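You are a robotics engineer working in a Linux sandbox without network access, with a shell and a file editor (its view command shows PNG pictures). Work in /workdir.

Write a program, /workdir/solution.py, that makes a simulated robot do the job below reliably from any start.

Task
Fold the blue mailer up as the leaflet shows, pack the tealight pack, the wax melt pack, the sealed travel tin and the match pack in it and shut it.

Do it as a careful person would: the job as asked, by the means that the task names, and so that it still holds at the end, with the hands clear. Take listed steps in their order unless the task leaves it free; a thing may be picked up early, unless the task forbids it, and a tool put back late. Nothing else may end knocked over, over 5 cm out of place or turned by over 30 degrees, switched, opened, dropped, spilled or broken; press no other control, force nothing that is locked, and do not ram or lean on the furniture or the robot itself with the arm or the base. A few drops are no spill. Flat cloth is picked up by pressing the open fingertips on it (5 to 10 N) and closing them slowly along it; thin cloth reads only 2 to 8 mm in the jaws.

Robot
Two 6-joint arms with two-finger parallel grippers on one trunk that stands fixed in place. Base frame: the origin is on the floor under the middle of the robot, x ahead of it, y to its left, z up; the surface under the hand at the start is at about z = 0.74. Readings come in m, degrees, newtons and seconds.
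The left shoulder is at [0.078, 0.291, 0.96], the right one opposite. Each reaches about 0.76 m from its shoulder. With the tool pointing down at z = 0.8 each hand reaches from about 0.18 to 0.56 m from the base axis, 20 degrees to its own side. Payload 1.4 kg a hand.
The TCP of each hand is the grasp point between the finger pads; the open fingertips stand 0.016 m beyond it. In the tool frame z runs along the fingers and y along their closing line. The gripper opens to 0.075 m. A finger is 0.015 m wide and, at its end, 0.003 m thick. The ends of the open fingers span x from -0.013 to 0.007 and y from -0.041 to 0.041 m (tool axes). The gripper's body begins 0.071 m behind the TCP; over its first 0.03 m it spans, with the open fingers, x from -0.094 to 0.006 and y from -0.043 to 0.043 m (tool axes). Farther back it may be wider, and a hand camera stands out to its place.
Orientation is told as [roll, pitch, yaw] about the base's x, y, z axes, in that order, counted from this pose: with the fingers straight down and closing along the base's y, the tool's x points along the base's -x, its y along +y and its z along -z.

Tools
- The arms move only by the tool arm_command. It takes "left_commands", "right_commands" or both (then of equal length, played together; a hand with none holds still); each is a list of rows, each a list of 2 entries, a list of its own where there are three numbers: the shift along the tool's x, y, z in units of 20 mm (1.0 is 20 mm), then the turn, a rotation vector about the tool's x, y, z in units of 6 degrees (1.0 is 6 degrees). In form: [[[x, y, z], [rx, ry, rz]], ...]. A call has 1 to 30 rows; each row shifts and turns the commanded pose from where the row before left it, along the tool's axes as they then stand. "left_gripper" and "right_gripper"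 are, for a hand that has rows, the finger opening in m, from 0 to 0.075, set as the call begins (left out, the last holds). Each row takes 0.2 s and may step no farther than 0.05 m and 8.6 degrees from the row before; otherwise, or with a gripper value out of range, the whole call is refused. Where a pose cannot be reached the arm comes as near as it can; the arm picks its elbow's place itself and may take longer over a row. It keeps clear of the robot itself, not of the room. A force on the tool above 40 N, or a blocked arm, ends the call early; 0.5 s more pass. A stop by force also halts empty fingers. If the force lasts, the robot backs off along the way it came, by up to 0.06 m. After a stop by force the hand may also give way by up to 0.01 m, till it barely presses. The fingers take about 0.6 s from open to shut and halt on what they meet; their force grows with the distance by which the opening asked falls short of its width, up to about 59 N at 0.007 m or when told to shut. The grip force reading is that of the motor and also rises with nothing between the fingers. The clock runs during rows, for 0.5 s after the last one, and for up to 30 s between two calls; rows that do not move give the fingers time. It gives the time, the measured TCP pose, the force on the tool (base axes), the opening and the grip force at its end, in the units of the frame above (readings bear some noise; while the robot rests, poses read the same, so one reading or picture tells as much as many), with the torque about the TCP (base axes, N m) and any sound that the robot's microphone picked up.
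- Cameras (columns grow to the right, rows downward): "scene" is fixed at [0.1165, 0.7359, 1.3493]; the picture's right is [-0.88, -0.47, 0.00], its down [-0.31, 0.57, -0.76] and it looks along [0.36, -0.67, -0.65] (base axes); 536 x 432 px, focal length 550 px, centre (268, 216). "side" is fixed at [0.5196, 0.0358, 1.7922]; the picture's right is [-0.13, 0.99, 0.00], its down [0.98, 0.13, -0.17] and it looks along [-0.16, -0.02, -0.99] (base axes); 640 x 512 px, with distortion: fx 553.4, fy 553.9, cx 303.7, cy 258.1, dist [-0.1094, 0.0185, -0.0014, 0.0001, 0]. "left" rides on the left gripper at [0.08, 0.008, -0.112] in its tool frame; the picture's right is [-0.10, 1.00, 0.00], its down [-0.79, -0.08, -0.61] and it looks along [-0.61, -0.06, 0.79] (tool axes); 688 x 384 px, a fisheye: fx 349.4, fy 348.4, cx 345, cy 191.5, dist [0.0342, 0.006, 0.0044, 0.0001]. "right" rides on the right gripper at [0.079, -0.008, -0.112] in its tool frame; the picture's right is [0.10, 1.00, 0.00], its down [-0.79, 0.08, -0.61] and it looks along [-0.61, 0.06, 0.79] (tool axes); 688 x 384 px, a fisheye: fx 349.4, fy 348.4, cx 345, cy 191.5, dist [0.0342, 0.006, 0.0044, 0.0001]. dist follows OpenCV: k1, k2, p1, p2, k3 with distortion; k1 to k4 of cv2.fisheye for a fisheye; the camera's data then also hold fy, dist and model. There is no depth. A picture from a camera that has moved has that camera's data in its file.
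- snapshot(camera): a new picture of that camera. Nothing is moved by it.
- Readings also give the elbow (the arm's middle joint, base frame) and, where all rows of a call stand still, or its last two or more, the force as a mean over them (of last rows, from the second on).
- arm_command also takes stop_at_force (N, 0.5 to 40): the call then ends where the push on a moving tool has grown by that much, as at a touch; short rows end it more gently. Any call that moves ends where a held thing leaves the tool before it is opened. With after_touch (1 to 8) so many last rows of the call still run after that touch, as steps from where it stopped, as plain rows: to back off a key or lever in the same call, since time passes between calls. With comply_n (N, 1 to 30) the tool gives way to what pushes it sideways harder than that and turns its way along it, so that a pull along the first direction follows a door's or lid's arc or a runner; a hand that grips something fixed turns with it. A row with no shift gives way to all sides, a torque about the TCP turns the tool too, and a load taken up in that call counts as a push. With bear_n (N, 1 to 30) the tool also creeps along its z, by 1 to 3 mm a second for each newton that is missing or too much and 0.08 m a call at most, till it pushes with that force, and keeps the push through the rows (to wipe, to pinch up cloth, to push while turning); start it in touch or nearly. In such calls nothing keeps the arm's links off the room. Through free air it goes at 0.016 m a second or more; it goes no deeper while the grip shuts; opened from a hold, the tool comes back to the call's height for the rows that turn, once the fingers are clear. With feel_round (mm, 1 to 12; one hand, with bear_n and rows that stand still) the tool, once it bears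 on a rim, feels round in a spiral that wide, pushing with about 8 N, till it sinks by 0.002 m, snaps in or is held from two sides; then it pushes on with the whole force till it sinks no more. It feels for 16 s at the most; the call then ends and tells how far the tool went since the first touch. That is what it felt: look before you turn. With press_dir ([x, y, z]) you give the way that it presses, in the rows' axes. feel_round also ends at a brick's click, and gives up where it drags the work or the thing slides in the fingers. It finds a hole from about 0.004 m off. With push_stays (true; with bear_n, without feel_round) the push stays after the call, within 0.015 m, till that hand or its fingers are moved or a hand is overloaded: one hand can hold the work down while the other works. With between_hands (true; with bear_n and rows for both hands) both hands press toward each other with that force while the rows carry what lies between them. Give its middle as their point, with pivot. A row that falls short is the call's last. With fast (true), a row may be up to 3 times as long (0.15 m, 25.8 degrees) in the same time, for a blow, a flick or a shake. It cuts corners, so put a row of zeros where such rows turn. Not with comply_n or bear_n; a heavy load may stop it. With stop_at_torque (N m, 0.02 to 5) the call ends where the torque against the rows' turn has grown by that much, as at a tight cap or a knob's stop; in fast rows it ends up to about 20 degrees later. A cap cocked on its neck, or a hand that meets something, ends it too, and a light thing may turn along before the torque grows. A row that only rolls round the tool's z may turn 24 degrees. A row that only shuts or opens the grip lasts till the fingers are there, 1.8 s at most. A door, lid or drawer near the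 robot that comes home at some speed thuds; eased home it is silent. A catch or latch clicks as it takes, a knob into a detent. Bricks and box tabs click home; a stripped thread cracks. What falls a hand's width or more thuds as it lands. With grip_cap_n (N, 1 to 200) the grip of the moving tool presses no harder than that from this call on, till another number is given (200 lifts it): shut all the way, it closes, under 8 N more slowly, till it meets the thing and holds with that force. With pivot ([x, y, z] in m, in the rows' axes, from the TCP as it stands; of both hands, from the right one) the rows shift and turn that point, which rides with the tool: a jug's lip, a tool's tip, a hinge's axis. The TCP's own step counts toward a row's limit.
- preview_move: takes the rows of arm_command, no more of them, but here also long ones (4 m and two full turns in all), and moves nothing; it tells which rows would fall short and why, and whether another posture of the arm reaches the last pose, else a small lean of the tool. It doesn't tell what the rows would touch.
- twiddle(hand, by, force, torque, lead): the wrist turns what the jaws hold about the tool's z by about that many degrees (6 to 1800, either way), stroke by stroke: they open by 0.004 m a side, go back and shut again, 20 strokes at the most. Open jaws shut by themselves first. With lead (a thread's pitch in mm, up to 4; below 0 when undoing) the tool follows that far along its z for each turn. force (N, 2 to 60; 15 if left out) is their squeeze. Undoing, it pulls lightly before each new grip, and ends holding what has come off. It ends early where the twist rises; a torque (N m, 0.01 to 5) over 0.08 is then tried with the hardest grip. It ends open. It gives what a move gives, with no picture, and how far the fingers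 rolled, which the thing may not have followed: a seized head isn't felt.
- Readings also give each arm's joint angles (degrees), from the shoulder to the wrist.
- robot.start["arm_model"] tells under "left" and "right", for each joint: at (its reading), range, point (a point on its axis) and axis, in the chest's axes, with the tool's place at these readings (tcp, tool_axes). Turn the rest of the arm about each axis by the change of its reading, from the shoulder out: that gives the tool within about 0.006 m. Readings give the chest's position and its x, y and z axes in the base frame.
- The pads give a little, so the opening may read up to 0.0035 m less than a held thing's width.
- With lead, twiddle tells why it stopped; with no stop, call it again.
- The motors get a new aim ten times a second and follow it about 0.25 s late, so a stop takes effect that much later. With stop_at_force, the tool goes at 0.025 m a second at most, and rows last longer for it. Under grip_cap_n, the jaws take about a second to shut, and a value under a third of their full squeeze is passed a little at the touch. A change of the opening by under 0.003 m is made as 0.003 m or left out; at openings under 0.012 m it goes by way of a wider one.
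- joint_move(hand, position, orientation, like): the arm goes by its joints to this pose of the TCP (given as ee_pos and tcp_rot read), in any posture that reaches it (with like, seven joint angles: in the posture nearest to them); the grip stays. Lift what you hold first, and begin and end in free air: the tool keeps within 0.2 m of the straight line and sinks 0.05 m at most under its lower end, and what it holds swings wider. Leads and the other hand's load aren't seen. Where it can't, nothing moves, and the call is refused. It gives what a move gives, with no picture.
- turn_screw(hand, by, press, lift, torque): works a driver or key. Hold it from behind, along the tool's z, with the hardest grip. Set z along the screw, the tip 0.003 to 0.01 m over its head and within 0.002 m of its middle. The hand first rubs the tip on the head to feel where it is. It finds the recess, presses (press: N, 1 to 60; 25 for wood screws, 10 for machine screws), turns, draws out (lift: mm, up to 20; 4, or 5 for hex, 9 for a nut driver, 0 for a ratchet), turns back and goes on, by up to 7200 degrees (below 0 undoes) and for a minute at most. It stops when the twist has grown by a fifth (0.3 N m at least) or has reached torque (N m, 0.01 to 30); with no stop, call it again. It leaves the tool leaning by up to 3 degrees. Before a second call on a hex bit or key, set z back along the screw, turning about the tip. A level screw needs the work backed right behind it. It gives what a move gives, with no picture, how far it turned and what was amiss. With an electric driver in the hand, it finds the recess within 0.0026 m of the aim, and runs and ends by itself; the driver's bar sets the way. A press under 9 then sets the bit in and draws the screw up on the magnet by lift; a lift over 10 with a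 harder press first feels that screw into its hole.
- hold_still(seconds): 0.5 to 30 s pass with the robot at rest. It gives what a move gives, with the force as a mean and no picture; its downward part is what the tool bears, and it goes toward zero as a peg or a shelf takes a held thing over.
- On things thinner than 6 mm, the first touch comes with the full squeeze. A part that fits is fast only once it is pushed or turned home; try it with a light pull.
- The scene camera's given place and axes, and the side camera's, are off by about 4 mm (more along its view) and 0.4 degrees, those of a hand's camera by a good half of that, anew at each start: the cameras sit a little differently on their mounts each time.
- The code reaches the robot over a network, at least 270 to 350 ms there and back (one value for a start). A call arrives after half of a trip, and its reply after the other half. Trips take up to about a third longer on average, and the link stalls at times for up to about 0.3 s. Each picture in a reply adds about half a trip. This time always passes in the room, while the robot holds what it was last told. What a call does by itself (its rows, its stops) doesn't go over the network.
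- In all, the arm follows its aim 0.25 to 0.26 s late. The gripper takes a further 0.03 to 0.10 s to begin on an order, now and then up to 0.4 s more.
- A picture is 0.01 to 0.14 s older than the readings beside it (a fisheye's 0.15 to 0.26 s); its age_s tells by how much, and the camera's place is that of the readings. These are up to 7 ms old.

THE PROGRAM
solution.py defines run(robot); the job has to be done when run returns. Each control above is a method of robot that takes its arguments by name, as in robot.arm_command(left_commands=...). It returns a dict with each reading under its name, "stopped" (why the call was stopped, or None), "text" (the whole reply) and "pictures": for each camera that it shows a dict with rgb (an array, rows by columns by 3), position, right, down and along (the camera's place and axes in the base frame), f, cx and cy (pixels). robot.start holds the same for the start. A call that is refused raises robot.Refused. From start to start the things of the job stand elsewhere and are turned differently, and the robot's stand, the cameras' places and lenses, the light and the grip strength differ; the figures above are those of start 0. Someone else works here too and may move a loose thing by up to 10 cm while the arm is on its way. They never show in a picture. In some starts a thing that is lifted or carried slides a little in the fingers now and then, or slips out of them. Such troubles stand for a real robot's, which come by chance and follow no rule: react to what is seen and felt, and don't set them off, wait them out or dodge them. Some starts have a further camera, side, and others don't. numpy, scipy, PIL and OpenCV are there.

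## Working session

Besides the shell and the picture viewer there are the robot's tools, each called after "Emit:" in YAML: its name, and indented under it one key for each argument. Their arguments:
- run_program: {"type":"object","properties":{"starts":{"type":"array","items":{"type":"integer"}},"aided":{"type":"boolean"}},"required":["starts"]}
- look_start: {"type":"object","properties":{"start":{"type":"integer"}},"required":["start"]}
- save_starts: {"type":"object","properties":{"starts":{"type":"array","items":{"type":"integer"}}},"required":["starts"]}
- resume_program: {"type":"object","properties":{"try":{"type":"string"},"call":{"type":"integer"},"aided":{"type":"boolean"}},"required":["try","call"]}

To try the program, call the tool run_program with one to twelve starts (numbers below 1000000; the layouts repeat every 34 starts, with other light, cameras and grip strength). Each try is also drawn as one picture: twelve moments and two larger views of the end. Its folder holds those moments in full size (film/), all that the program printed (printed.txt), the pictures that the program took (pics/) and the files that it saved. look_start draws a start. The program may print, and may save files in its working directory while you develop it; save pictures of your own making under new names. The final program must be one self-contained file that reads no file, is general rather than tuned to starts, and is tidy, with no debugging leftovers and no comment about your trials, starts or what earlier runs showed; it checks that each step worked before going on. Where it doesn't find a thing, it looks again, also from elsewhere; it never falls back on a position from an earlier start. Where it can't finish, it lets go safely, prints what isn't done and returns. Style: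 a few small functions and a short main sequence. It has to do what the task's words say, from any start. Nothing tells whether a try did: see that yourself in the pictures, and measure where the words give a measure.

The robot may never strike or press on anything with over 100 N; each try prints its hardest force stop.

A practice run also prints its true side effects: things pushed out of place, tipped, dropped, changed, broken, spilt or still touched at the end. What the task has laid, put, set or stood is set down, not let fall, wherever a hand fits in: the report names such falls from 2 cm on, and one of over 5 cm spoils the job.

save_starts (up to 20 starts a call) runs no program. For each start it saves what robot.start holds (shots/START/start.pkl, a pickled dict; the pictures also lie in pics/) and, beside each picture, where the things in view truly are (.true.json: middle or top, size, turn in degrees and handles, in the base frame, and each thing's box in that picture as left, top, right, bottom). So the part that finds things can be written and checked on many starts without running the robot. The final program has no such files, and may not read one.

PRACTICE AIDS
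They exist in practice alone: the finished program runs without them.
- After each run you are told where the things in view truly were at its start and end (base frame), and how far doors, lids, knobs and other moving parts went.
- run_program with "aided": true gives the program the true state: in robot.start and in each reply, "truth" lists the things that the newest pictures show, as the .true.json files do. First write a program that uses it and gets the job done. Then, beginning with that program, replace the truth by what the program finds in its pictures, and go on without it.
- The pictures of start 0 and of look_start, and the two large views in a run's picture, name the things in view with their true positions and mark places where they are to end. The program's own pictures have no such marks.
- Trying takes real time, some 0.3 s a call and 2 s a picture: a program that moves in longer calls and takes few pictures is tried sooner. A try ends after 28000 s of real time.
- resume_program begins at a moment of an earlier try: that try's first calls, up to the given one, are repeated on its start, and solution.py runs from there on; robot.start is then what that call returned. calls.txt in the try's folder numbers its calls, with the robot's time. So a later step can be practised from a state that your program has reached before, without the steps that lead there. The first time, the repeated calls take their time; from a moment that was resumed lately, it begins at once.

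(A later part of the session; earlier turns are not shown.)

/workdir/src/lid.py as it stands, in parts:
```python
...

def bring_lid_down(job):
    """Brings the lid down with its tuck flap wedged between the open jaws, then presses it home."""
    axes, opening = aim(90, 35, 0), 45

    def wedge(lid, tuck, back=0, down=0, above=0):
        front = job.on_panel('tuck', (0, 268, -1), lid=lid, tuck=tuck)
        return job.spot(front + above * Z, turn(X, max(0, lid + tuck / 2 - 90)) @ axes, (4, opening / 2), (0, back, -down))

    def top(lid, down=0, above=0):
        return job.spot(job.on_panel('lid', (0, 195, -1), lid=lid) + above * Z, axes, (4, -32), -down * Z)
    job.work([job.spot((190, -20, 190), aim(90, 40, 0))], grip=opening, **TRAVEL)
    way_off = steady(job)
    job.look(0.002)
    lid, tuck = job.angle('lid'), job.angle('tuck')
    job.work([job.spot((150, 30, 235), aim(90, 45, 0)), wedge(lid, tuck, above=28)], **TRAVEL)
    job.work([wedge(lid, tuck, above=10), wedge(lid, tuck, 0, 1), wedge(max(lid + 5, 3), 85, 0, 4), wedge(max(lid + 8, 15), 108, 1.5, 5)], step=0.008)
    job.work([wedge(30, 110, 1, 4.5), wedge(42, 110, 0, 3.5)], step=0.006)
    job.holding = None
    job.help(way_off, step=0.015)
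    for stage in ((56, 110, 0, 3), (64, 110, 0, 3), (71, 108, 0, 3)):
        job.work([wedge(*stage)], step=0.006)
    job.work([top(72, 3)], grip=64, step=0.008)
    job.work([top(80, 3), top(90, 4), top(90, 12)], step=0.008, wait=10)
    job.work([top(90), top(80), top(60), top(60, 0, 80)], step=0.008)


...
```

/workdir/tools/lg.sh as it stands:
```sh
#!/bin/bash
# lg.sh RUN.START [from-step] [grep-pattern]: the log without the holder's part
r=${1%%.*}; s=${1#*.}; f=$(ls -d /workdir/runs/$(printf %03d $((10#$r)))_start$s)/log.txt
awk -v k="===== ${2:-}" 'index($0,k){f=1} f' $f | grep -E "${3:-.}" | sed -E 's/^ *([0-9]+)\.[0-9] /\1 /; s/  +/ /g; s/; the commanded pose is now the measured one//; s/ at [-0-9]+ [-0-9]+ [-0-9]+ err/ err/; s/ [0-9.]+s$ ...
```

View /workdir/view/a.png

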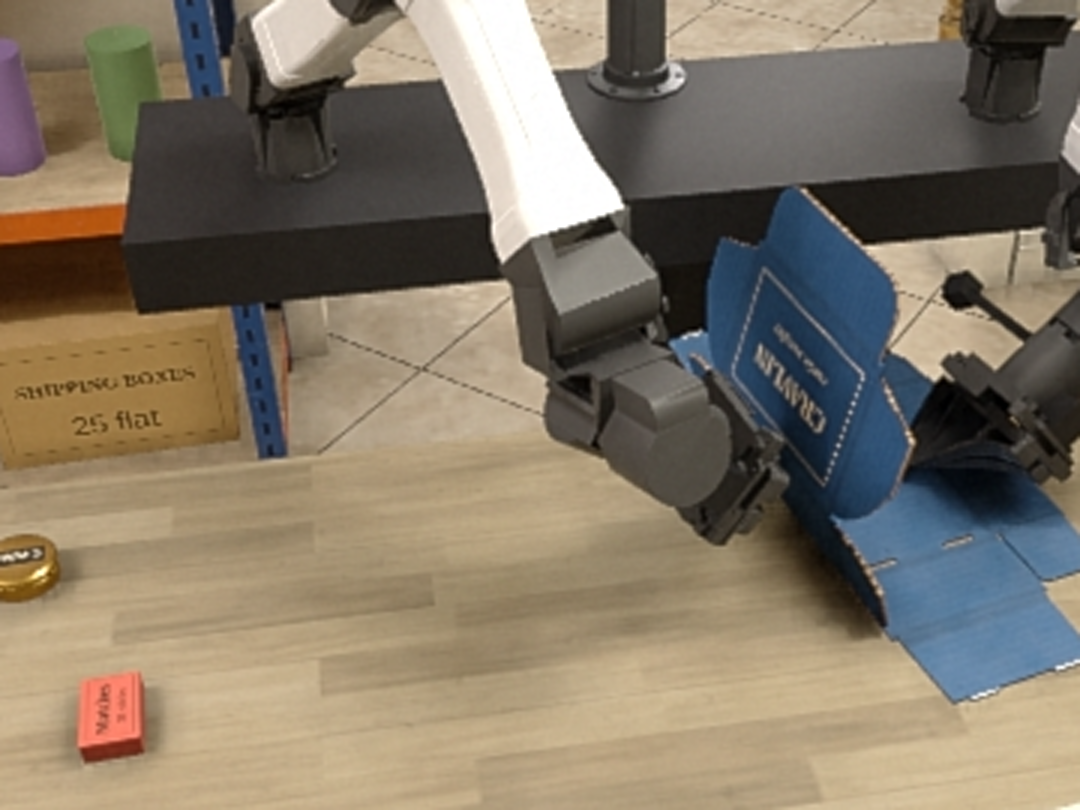

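```bash
cd /workdir; W=125 tools/lg.sh 061.16 raise_back 'sweep|felt' | sed -n 5,12p | sed -E 's/\| L[^|]*//'; echo --- 7; W=200 tools/lg.sh 061.7 fold_flaps | awk 'NR<=14 || NR>=40' | cut -c1-165
```

```text
208 c120 sweep | R 2 22 48 e 2 -7 10 F -0.3 -1.2 -3.3 w0.0
208 c120 felt back 134>132.6 T2.9
209 c121 sweep | R 3 19 44 e 3 -1 16 F 0.3 -4.3 -7.7 w0.0
209 c121 felt back 150>137.3 T8.4
211 c122 sweep | R 4 17 41 e 4 -3 14 F 0.2 -6.6 -10.9 w0.0
211 c122 felt back 150>140.5 T12.4
212 c123 sweep | R 4 15 39 e 4 -5 12 F 0.0 -7.6 -13.0 w0.0
212 c123 felt back 150>143.2 T14.8
--- 7
687 c381 ===== fold_flaps
690 c382 fly | R 314 -185 174 e 3 1 -0 F -0.5 0.1 0.0 w74.8
693 c383 hover | L -31 -57 99 e -1 1 3 F 0.8 -0.1 -1.4 w39.9
693 c386 #124 LOOK hover n310 ag0.97 err -8 5 0 lid=3(-3)
697 c387 pinch | L -28 -56 38 e 2 2 2 F 0.5 -0.3 -1.0 w39.9
699 c388 pinch | L -29 -57 37 e 1 1 1 F 0.2 -0.3 -0.4 w2.6
701 c389 carry | L -31 -67 38 e 1 1 2 F 0.6 -0.2 -0.9 w2.6
702 c390 let_go | L -29 -57 37 e 1 1 1 F 0.6 -0.1 -0.8 w2.6
703 c391 let_go | L -29 -57 38 e 1 1 2 F 0.4 0.0 -0.9 w39.4
705 c392 let_go | L -29 -57 92 e 1 1 -4 F -0.2 -0.1 1.9 w39.4
705 c395 #127 LOOK face_robot n243 ag0.97 err -9 5 0 lid=3(-2)
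710 c396 clamp_lid | L -147 55 122 e 0 -4 1 F -0.8 -1.9 0.6 w49.5
710 c399 #130 LOOK clamp_lid n354 ag0.90 err -9 4 -0 lid=3(-3)
714 c400 clamp_lid | L -66 61 95 e 1 2 3 F -0.5 -0.9 -0.3 w49.5
738 c418 sweep | L -68 57 94 e 0 0 2 F -2.6 -0.3 -3.2 w2.4 | R 35 78 215 e 3 11 6 F -1.3 -3.3 -3.8 w61.4
738 c418 felt tuck 44>25.2 T4.5
739 c419 sweep | L -67 57 94 e 1 0 2 F -2.7 -0.3 -2.9 w2.4 | R 35 76 214 e 3 10 6 F -1.9 -3.1 -4.1 w61.4
739 c419 felt tuck 45>27.5 T4.4
740 c420 sweep | L -67 57 94 e 1 -0 2 F -2.4 -0.1 -2.7 w2.4 | R 35 77 215 e 3 12 8 F -1.8 -3.1 -4.5 w61.4
740 c420 felt tuck 47>27.0 T4.6
741 c421 sweep | L -67 57 94 e 1 -0 2 F -2.5 -0.1 -2.6 w2.4 | R 35 76 214 e 3 11 7 F -1.7 -3.3 -4.4 w61.4
741 c421 felt tuck 47>28.9 T4.8
742 c422 sweep | L -67 57 95 e 1 -0 2 F -2.6 -0.2 -2.3 w2.4 | R 35 74 213 e 3 10 7 F -2.2 -2.8 -4.8 w61.5
742 c422 felt tuck 49>30.7 T4.7
743 c423 sweep | L -67 57 94 e 1 0 2 F -2.8 -0.8 -2.3 w2.4 | R 35 74 212 e 3 11 7 F -2.2 -2.6 -4.8 w61.5
743 c423 felt tuck 51>32.0 T4.5
744 c424 sweep | L -67 57 94 e 1 -0 2 F -2.5 -0.5 -2.4 w2.4 | R 35 73 212 e 3 10 7 F -1.7 -2.7 -4.8 w61.5
744 c424 felt tuck 52>34.4 T4.8
745 c425 sweep | L -67 57 94 e 1 -0 2 F -2.4 -0.6 -1.9 w2.4 | R 35 71 211 e 3 10 8 F -2.1 -2.3 -5.4 w61.5
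745 c425 felt tuck 54>36.1 T4.9
746 c426 sweep | L -68 57 95 e 0 -0 3 F -2.2 -0.6 -1.9 w2.4 | R 35 69 210 e 3 8 7 F -2.0 -2.0 -5.5 w61.5
746 c426 felt tuck 56>40.2 T4.9
747 c427 sweep | L -67 57 94 e 1 -0 2 F -1.8 -0.3 -1.5 w2.4 | R 34 65 205 e 3 5 5 F -2.1 -1.4 -5.3 w61.5
747 c427 felt tuck 60>49.6 T4.8
748 c428 sweep | L -68 57 94 e 0 -0 2 F -1.4 -0.9 -1.1 w2.4 | R 34 62 201 e 3 5 6 F -2.2 -0.5 -6.0 w61.5
748 c428 felt tuck 70>58.0 T5.1
749 c429 sweep | L -68 57 94 e 0 -0 2 F -1.2 -1.7 -0.4 w2.4 | R 34 57 192 e 2 2 2 F -1.8 -0.0 -5.6 w61.7
749 c429 felt tuck 78>74.1 T5.3
749 c429 !! WITHDRAW the tuck does not fold
749 c430 #134 PEEK failed err -8 5 1 front=89(?) back=89(90) tuck=74(72) outerL=90(90) topL=80(80) innerL=99(99) fearL=90(90) bearL=90(90) outerR=90(?) topR=80(?) in
763 c436 joint_move
765 c437 joint_move
766 c442 #138 LOOK regain n810 ag0.93 err -8 5 -0
766 c442 Traceback (most recent call last):
 File "solution.py", line 1788, in dev_run
 attempt(job, step) if DEV.retry else step(job)
 ~~~~~~~^^^^^^^^^^^
 File "solution.py", line 1655, in attempt
 regain(job, before)
 ~~~~~~^^^^^^^^^^^^^
 File "solution.py", line 1645, in regain
 seek_items(job, [name for name in ITEMS if name not in job.packed])
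 ~~~~~~~~~~^^^^^^^^^^^^^^^^^^^^^^^^^^^^^^^^^^^^^^^^^^^^^^^^^^^^^^^^^
 File "solution.py", line 910, in seek_items
 if job.clearances(goals.values()).min() < 0.025:
 ~~~~~~~~~~~~~~^^^^^^^^^^^^^^^^
 File "solution.py", line 852, in clearances
 local = np.array([apply(np.linalg.inv(T), points) for T in poses])[:, :, None]
 ~~~~~~~~~~~~~~~~~~~~~~~~~~~~~~~~~~~~~~~~~~~~~~~~~~~~~~~~~~^^^^^^^^^^^^
IndexError: too many indices for array: array is 1-dimensional, but 2 were indexed
```

```bash
cd /workdir; for s in 24 5 16; do echo --- $s; W=230 tools/lg.sh 061.$s shut_lid 'bring|LOOK|PEEK|!!' | sed -E 's/ bring_lid_down//; s/ w0.0//' | cut -c1-150 | sed -n '2,18p' | grep -v regain | head -$([ $s = 16 ] && echo 13 || echo 16); done
```

```text
--- 24
854 c478 #146 LOOK hover n411 ag0.95 err -5 -1 -1 wingR=86(92)
858 c479 steady | R -79 -44 63 e -1 2 3 F -0.1 -0.9 -7.9
858 c482 #149 LOOK n391 ag0.95 err -6 -1 -0 wingR=86(92)
863 c483 | L -1 52 228 e 3 -2 3 F 0.0 -0.2 -0.7 w45.4 | R -80 -43 62 e -1 3 2 F 0.2 -0.9 -7.9
867 c484 | L -0 24 150 e 3 -0 -5 F 0.1 1.7 -3.7 w45.4 | R -79 -43 62 e -1 3 2 F -0.6 -2.0 -9.8
870 c485 | L 2 -4 121 e 5 7 0 F -0.4 -0.7 -3.3 w45.4 | R -79 -43 62 e -1 3 2 F -0.7 -1.3 -8.3
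873 c486 | R -168 -48 88 e 1 -1 -2 F -2.2 -1.6 1.0
875 c487 | L 1 -18 104 e 4 6 2 F -0.7 -0.3 -3.4 w45.4
876 c488 | L 0 -26 91 e 4 3 2 F -1.3 0.9 -4.6 w45.4
878 c489 | L 2 -30 82 e 5 3 4 F -2.4 3.1 -6.7 w45.4
880 c490 | L -4 -15 115 e -0 29 25 F -3.7 -2.5 -9.3 w63.4
885 c491 | L 0 -41 66 e 3 8 -0 F -0.2 -3.1 -10.9 w62.4
891 c492 | L -2 -37 182 e 1 -1 -2 F -0.0 0.1 0.6 w62.1
895 c497 #153 LOOK shut_lid n556 ag0.96 err -6 -1 0
895 c497 !! WITHDRAW the lid does not stay shut
895 c498 #154 PEEK failed err -6 -1 0 front=92(?) back=88(?) lid=55(?) tuck=59(?) outerL=90(90) topL=80(80) innerL=99(99) fearL=90(?) bearL=90(?) wing
--- 5
796 c471 #148 LOOK hover n439 ag0.94 err -8 2 0
800 c472 steady | R -81 -44 61 e -3 2 1 F 4.6 1.7 -6.8
800 c475 #151 LOOK n425 ag0.94 err -9 3 0
804 c476 | L -3 53 229 e 0 -2 3 F 0.1 -0.5 -0.5 w45.4 | R -82 -43 61 e -4 3 1 F 5.3 2.0 -6.9
808 c477 | L -0 23 151 e 3 1 -4 F 0.3 1.8 -4.0 w45.4 | R -82 -43 61 e -3 3 1 F 3.5 0.1 -9.0
811 c478 | L -1 -9 122 e 2 4 2 F -0.8 0.1 -4.1 w45.2 | R -82 -43 61 e -3 3 1 F 3.1 0.5 -7.6
814 c479 | R -168 -44 93 e 0 2 3 F 1.5 1.4 -1.2
816 c480 | L -0 -25 100 e 3 1 -0 F -0.2 0.6 -3.3 w45.2
817 c481 | L -0 -31 86 e 3 -1 -2 F -0.0 0.5 -3.1 w45.2
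819 c482 | L -1 -35 77 e 2 -1 0 F -1.6 2.0 -5.1 w45.2
821 c483 | L 1 -42 88 e 4 3 -1 F -0.4 -1.2 -2.5 w64.3
826 c484 | L -2 -49 72 e 1 1 7 F -2.8 -0.7 -15.5 w64.1
832 c485 | L -2 -40 178 e 1 -2 -5 F 1.0 -0.6 1.8 w64.1
835 c490 #155 LOOK shut_lid n546 ag0.97 err -9 2 0 lid=83(82) tuck=87(97)
835 c493 #158 PEEK end at 397 3 269 front=91(90) back=89(?) lid=83(82) tuck=87(97) outerL=89(90) topL=80(80) innerL=99(99) fearL=90(?) bearL=90(?) win
--- 16
859 c497 #153 LOOK hover n428 ag0.95 err -3 -1 0
864 c498 steady | R -81 -48 63 e -3 -2 3 F 3.2 0.6 -7.6
864 c501 #156 LOOK n408 ag0.95 err -4 -1 1
869 c502 | L -8 58 231 e -5 -1 5 F 0.1 0.2 -0.8 w44.9 | R -81 -46 62 e -3 -0 2 F 2.7 0.4 -7.5
873 c503 | L -3 26 153 e 0 3 -2 F -0.0 2.2 -4.4 w45.0 | R -81 -46 62 e -3 0 2 F 2.4 -0.4 -9.2
876 c504 | L -3 -2 125 e 0 10 5 F -1.1 -0.1 -4.3 w45.4 | R -81 -46 62 e -3 -0 2 F 2.3 0.4 -7.9
879 c505 | R -168 -46 90 e -0 0 -0 F -0.5 -0.7 0.4
881 c506 | L -4 -23 101 e -0 1 1 F -0.8 0.1 -3.1 w45.4
883 c507 | L -4 -32 87 e -0 -2 -2 F -0.7 0.6 -3.0 w45.4
884 c508 | L -3 -35 77 e 0 -2 0 F -1.3 2.1 -4.4 w45.4
886 c509 | L -4 -41 90 e -1 3 1 F -0.1 -1.3 -2.4 w64.5
891 c510 | L -0 -55 61 e 3 -5 -5 F -0.3 -1.5 -10.4 w64.3
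897 c511 | L -7 -39 181 e -4 -2 -3 F 0.9 -0.1 1.6 w64.3
```

```bash
cd /workdir; for s in 16 10 18 0 14; do grep 'LOOK shut_lid ' runs/061_start$s/log.txt | cut -c1-120; grep bring_lid runs/061_start$s/log.txt | tail -5 | head -4 | sed -E 's/.*\| L//; s/ w.*//' | tr '\n' '|'; echo; done; W=200 tools/lg.sh 061.1 pack_items | head -42 | cut -c1-175
```

```text
 -4 -32 87 e -0 -2 -2 F -0.7 0.6 -3.0| -3 -35 77 e 0 -2 0 F -1.3 2.1 -4.4| -4 -41 90 e -1 3 1 F -0.1 -1.3 -2.4| -0 -55 61 e 3 -5 -5 F -0.3 -1.5 -10.4|
 -3 -31 84 e 0 0 -2 F 0.9 -0.7 -1.4| -2 -34 76 e 1 1 1 F -0.7 1.4 -3.5| 1 -42 85 e 4 5 -3 F 0.0 -1.4 -1.7| 1 -51 61 e 4 -0 -3 F -0.4 -1.3 -11.0|
 3 -34 83 e 6 -4 -4 F -1.8 2.2 -4.5| 3 -37 73 e 6 -2 -3 F -2.0 2.3 -4.8| 1 -42 86 e 5 4 -2 F -0.3 -1.9 -1.8| 3 -50 61 e 6 0 -3 F -0.7 -2.0 -11.0|
 2 -29 88 e 5 1 0 F -1.1 1.2 -4.6| 2 -32 78 e 6 2 1 F -1.7 2.3 -5.9| 2 -40 89 e 5 5 0 F -1.1 -1.5 -3.2| 4 -50 61 e 8 0 -5 F -0.4 -2.6 -10.6|
 -1 -30 86 e 2 0 -1 F 0.1 0.3 -2.9| -0 -33 76 e 3 2 1 F -0.7 1.5 -3.9| 0 -41 89 e 4 5 1 F -0.4 -1.4 -3.0| 1 -50 61 e 4 1 -3 F -0.2 -2.1 -10.6|
693 c393 ===== pack_items
693 c394 !! fly stops so far: 1, the hardest at 40 N
698 c394 fly | R -331 -114 175 e 0 -1 -0 F 0.0 -0.1 0.5 w40.3
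698 c395 !! fly stops so far: 1, the hardest at 40 N
701 c395 fly | L 421 -24 75 e -4 4 1 F 0.4 -0.3 -0.9 w75.1
701 c396 #118 ITEM come_over | tealig 365 426 -6 err -3 2 -0
701 c397 !! pick stops so far: 1, the hardest at 40 N
704 c397 pick | L 424 -29 8 e -1 1 5 F 0.5 -0.2 -2.5 w67.9
704 c398 !! pick stops so far: 1, the hardest at 40 N
708 c398 pick | L 426 -31 6 e -0 -0 3 F -0.0 -0.1 -1.3 w40.9
708 c399 !! pack_item stops so far: 1, the hardest at 40 N
710 c399 pack_item | L 425 -30 44 e -0 0 -3 F -0.2 0.0 1.4 w40.9
710 c400 !! fly stops so far: 1, the hardest at 40 N
714 c400 fly | L 175 -36 46 e -0 -1 1 F 0.2 0.1 -0.4 w40.9
714 c401 !! pack_item stops so far: 1, the hardest at 40 N
715 c401 pack_item | L 175 -38 82 e 0 -3 -3 F -0.1 -0.3 1.8 w40.9
715 c402 !! lower_into_mailer stops so far: 1, the hardest at 40 N
718 c402 lower_into_mailer | L 17 -8 85 e 0 -1 0 F 0.3 -0.2 0.2 w40.9
718 c404 #120 LOOK lower_into_mailer n158 ag0.92 err 2 1 0 wingL=-0(89)
718 c405 !! lower_into_mailer stops so far: 1, the hardest at 40 N
721 c405 lower_into_mailer | L 16 -8 36 e -1 -1 2 F 0.1 -0.5 -0.4 w40.9
721 c406 !! lower_into_mailer stops so far: 1, the hardest at 40 N
722 c406 lower_into_mailer | L 31 -21 27 e -0 -2 -2 F -0.1 -0.1 0.7 w40.9
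722 c407 !! set_down stops so far: 1, the hardest at 40 N
724 c407 set_down | L 28 -19 12 e -3 0 4 F 0.1 -0.0 -3.9 w40.9
724 c408 !! set_down stops so far: 1, the hardest at 40 N
726 c408 set_down | L 29 -18 11 e -2 1 4 F 0.2 -0.2 -1.3 w49.9
726 c409 !! lower_into_mailer stops so far: 1, the hardest at 40 N
728 c409 lower_into_mailer | L 32 -9 82 e 1 -1 -3 F -0.1 -0.1 1.0 w49.9
728 c410 !! pack_item stops so far: 1, the hardest at 40 N
730 c412 !! pack_item stops so far: 1, the hardest at 40 N
732 c412 pack_item | L 170 -34 84 e -5 1 -1 F -0.0 -0.0 0.0 w75.1
732 c413 !! fly stops so far: 1, the hardest at 40 N
733 c413 fly | R -329 -109 175 e 0 1 1 F -0.0 -0.3 -0.4 w40.3
733 c414 !! fly stops so far: 1, the hardest at 40 N
737 c414 fly | L 411 159 78 e -5 4 6 F -0.1 -0.7 -1.1 w74.8
737 c415 #122 ITEM come_over | wax me 577 438 9 err -3 5 0
737 c416 !! fly stops so far: 1, the hardest at 40 N
739 c416 fly | L 436 167 76 e -5 2 4 F 0.4 -0.2 -0.9 w74.8
739 c417 #123 ITEM come_over | wax me 573 459 24 err -3 8 3
739 c418 !! fly stops so far: 1, the hardest at 40 N
741 c418 fly | L 456 164 77 e -2 2 5 F 0.2 -0.2 -1.1 w75.1
```

```bash
cd /workdir; W=200 tools/lg.sh 061.1 fold_sides | grep -v 'stops so far: 1, the hardest at 40 N$' > /tmp/l.txt; grep -n -m1 -B8 -A12 WITHDRAW /tmp/l.txt | sed -E 's/^[0-9]+[-:]//' | cut -c1-200;  echo ...; grep -A22 '^741 c418 fly' /tmp/l.txt | cut -c1-170 | sed -n '2,23p' | grep -E 'ITEM|LOOK|pick|fly|!!|pack_item'
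```

```text
579 c325 #97 LOOK roll_side n358 ag0.96 err 2 4 0 outerL=39(40) topL=11(8) innerL=10(7)
584 c326 roll_side | L 119 -3 64 e 39 12 -2 F -10.4 3.5 -10.6 w44.9 | R -53 -60 25 e -7 0 0 F 0.2 -0.5 -18.3 w2.3
587 c327 roll_side | L 111 4 71 e 36 19 41 F -5.7 8.6 -23.8 w44.4 | R -56 -58 25 e -10 3 0 F 0.2 -0.6 -17.7 w2.3
588 c328 latch_side | L 103 4 69 e 24 19 45 F -5.9 10.2 -25.6 w31.6 | R -56 -58 25 e -10 3 -0 F 0.1 -0.7 -17.6 w2.3
590 c329 latch_side | L 102 3 64 e 22 18 50 F -6.2 12.6 -31.5 w31.3 | R -56 -58 25 e -10 3 -0 F 0.2 -0.6 -17.7 w2.3
592 c330 latch_side | L 85 6 67 e -3 21 55 F -5.9 13.5 -28.7 w0.0 | R -56 -58 25 e -10 3 -0 F 0.2 -0.6 -17.7 w2.3
593 c331 latch_side | L 93 6 68 e 3 21 54 F -6.0 13.3 -28.4 w13.3 | R -56 -58 25 e -10 3 -0 F 0.2 -0.6 -17.7 w2.3
594 c332 latch_side | L 90 6 68 e -0 21 54 F -5.7 13.0 -27.8 w6.1 | R -56 -58 25 e -10 3 -0 F 0.2 -0.6 -17.7 w2.3
597 c333 !! WITHDRAW stopped in row 10 (left hand): the force on the tool passed its limit 
597 c334 #98 PEEK failed err -6 12 3 front=91(90) back=90(?) outerL=90(89) topL=68(23) innerL=100(2) fearL=98(96) bearL=97(99) wingL=0(?) outerR=89(90) topR=80(80) innerR=99(99) fearR=90(90) bearR=90(
611 c340 joint_move
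612 c341 joint_move
614 c346 #102 LOOK regain n826 ag0.94 err 2 2 1 outerL=51(51) topL=-0(17) innerL=23(1)
618 c347 fly | L 283 -155 175 e 1 -1 -0 F -0.0 -0.1 0.3 w75.1 | R -276 -119 175 e 1 0 -0 F -0.2 -0.1 0.1 w75.1
618 c348 #103 ITEM seek_items | tealig 368 426 175 err 0 2 1 | wax me unseen (in view at [0.564, 0.401, 0.749])
618 c349 #104 ITEM seek_items | sealed 431 -307 2 err 3 2 65 | match 330 -306 0 err 3 2 1
621 c350 fly | L 285 8 173 e 3 -1 -2 F 0.0 -0.6 1.1 w75.1
621 c351 #105 ITEM seek_items | wax me 566 406 -25 err 2 5 3
624 c352 fly | L 330 -165 176 e -1 1 1 F 0.0 0.0 -0.9 w75.1 | R -325 -125 175 e 2 0 0 F -0.3 0.1 -0.3 w75.1
627 c353 stand_by | L 172 -40 111 e 2 -0 1 F -0.4 -0.0 -0.4 w75.1
630 c354 hover | R -52 -60 85 e -2 -2 -0 F 0.4 0.0 -0.3 w40.0
...
741 c419 #124 ITEM come_over | wax me unseen (in view at [0.576, 0.465, 0.749])
744 c420 fly | L 283 -108 174 e 1 0 -1 F -0.1 -0.1 0.9 w75.1
744 c421 #125 ITEM seek_items | wax me unseen (in view at [0.576, 0.465, 0.749])
747 c422 fly | L 273 52 177 e -0 -2 2 F 0.2 -0.4 -0.6 w75.1
747 c423 #126 ITEM seek_items | wax me unseen (in view at [0.576, 0.465, 0.749])
749 c424 fly | L 422 -69 171 e 0 1 -4 F -0.2 -0.1 2.1 w75.1
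749 c425 #127 ITEM seek_items | wax me 572 469 7 err -4 4 -0
752 c426 fly | L 473 158 73 e 1 -2 1 F -0.6 -0.8 0.4 w75.1
752 c427 #128 ITEM come_over | wax me 576 469 7 err -0 4 -0
755 c428 pick | L 483 207 51 e 9 29 48 F 0.1 -0.3 -9.1 w66.1
760 c429 pick | L 470 212 49 e -4 34 45 F 1.2 -2.0 -7.9 w10.7
762 c430 pick | L 480 212 47 e 6 34 43 F 0.3 -2.0 -7.4 w74.8
764 c431 pick | L 466 167 70 e -6 4 -2 F 0.5 -1.2 0.9 w74.8
765 c432 fly | R -329 -109 175 e 0 1 1 F -0.0 -0.3 -0.4 w40.3
766 c433 fly | L 467 167 70 e -5 4 -3 F 0.5 -1.1 1.0 w74.8
766 c434 #129 ITEM come_over | wax me 573 474 11 err -2 7 1
769 c435 pick | L 485 207 48 e 6 32 44 F 0.6 -0.4 -8.4 w65.8
775 c436 pick | L 476 212 45 e -3 37 41 F 1.4 -1.4 -7.4 w11.3
777 c437 pick | L 486 210 45 e 7 35 41 F 0.5 -1.8 -7.0 w74.8
779 c438 pick | L 470 162 68 e -6 1 -4 F 0.7 -0.9 1.3 w74.8
780 c439 fly | R -329 -109 175 e 0 1 1 F -0.0 -0.3 -0.4 w40.3
781 c440 fly | L 470 162 67 e -6 1 -5 F 0.7 -0.9 1.4 w74.8
```

```bash
cd /workdir && wc -l src/*.py && cat tools/mk.sh
```

```text
   98 src/base.py
   56 src/blank.py
  126 src/dev.py
  229 src/fold.py
  160 src/items.py
  130 src/lid.py
   36 src/main.py
   65 src/pack.py
  242 src/rig.py
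  261 src/see.py
  123 src/sides.py
  151 src/turn.py
  121 src/walls.py
 1798 total
#!/bin/bash
# usage: mk.sh [dev ['python lines']]  -> concatenates the sources into solution.py
cd /workdir; : > solution.py
for f in base blank see rig fold items turn walls sides pack lid main $1; do [ -f src/$f.py ] && { grep -v '^from [a-z0-9_]* import \*' src/$f.py >> solution.py; echo >> solution.py; }; done
[ -n "$2" ] && echo "$2" >> solution.py
python3 - <<'P'
import re
s=re.sub(r'\n{4,}','\n\n\n',open('solution.py').read()).rstrip()+'\n'
open('solution.py','w').write(s); compile(s,'solution.py','exec')
P
```

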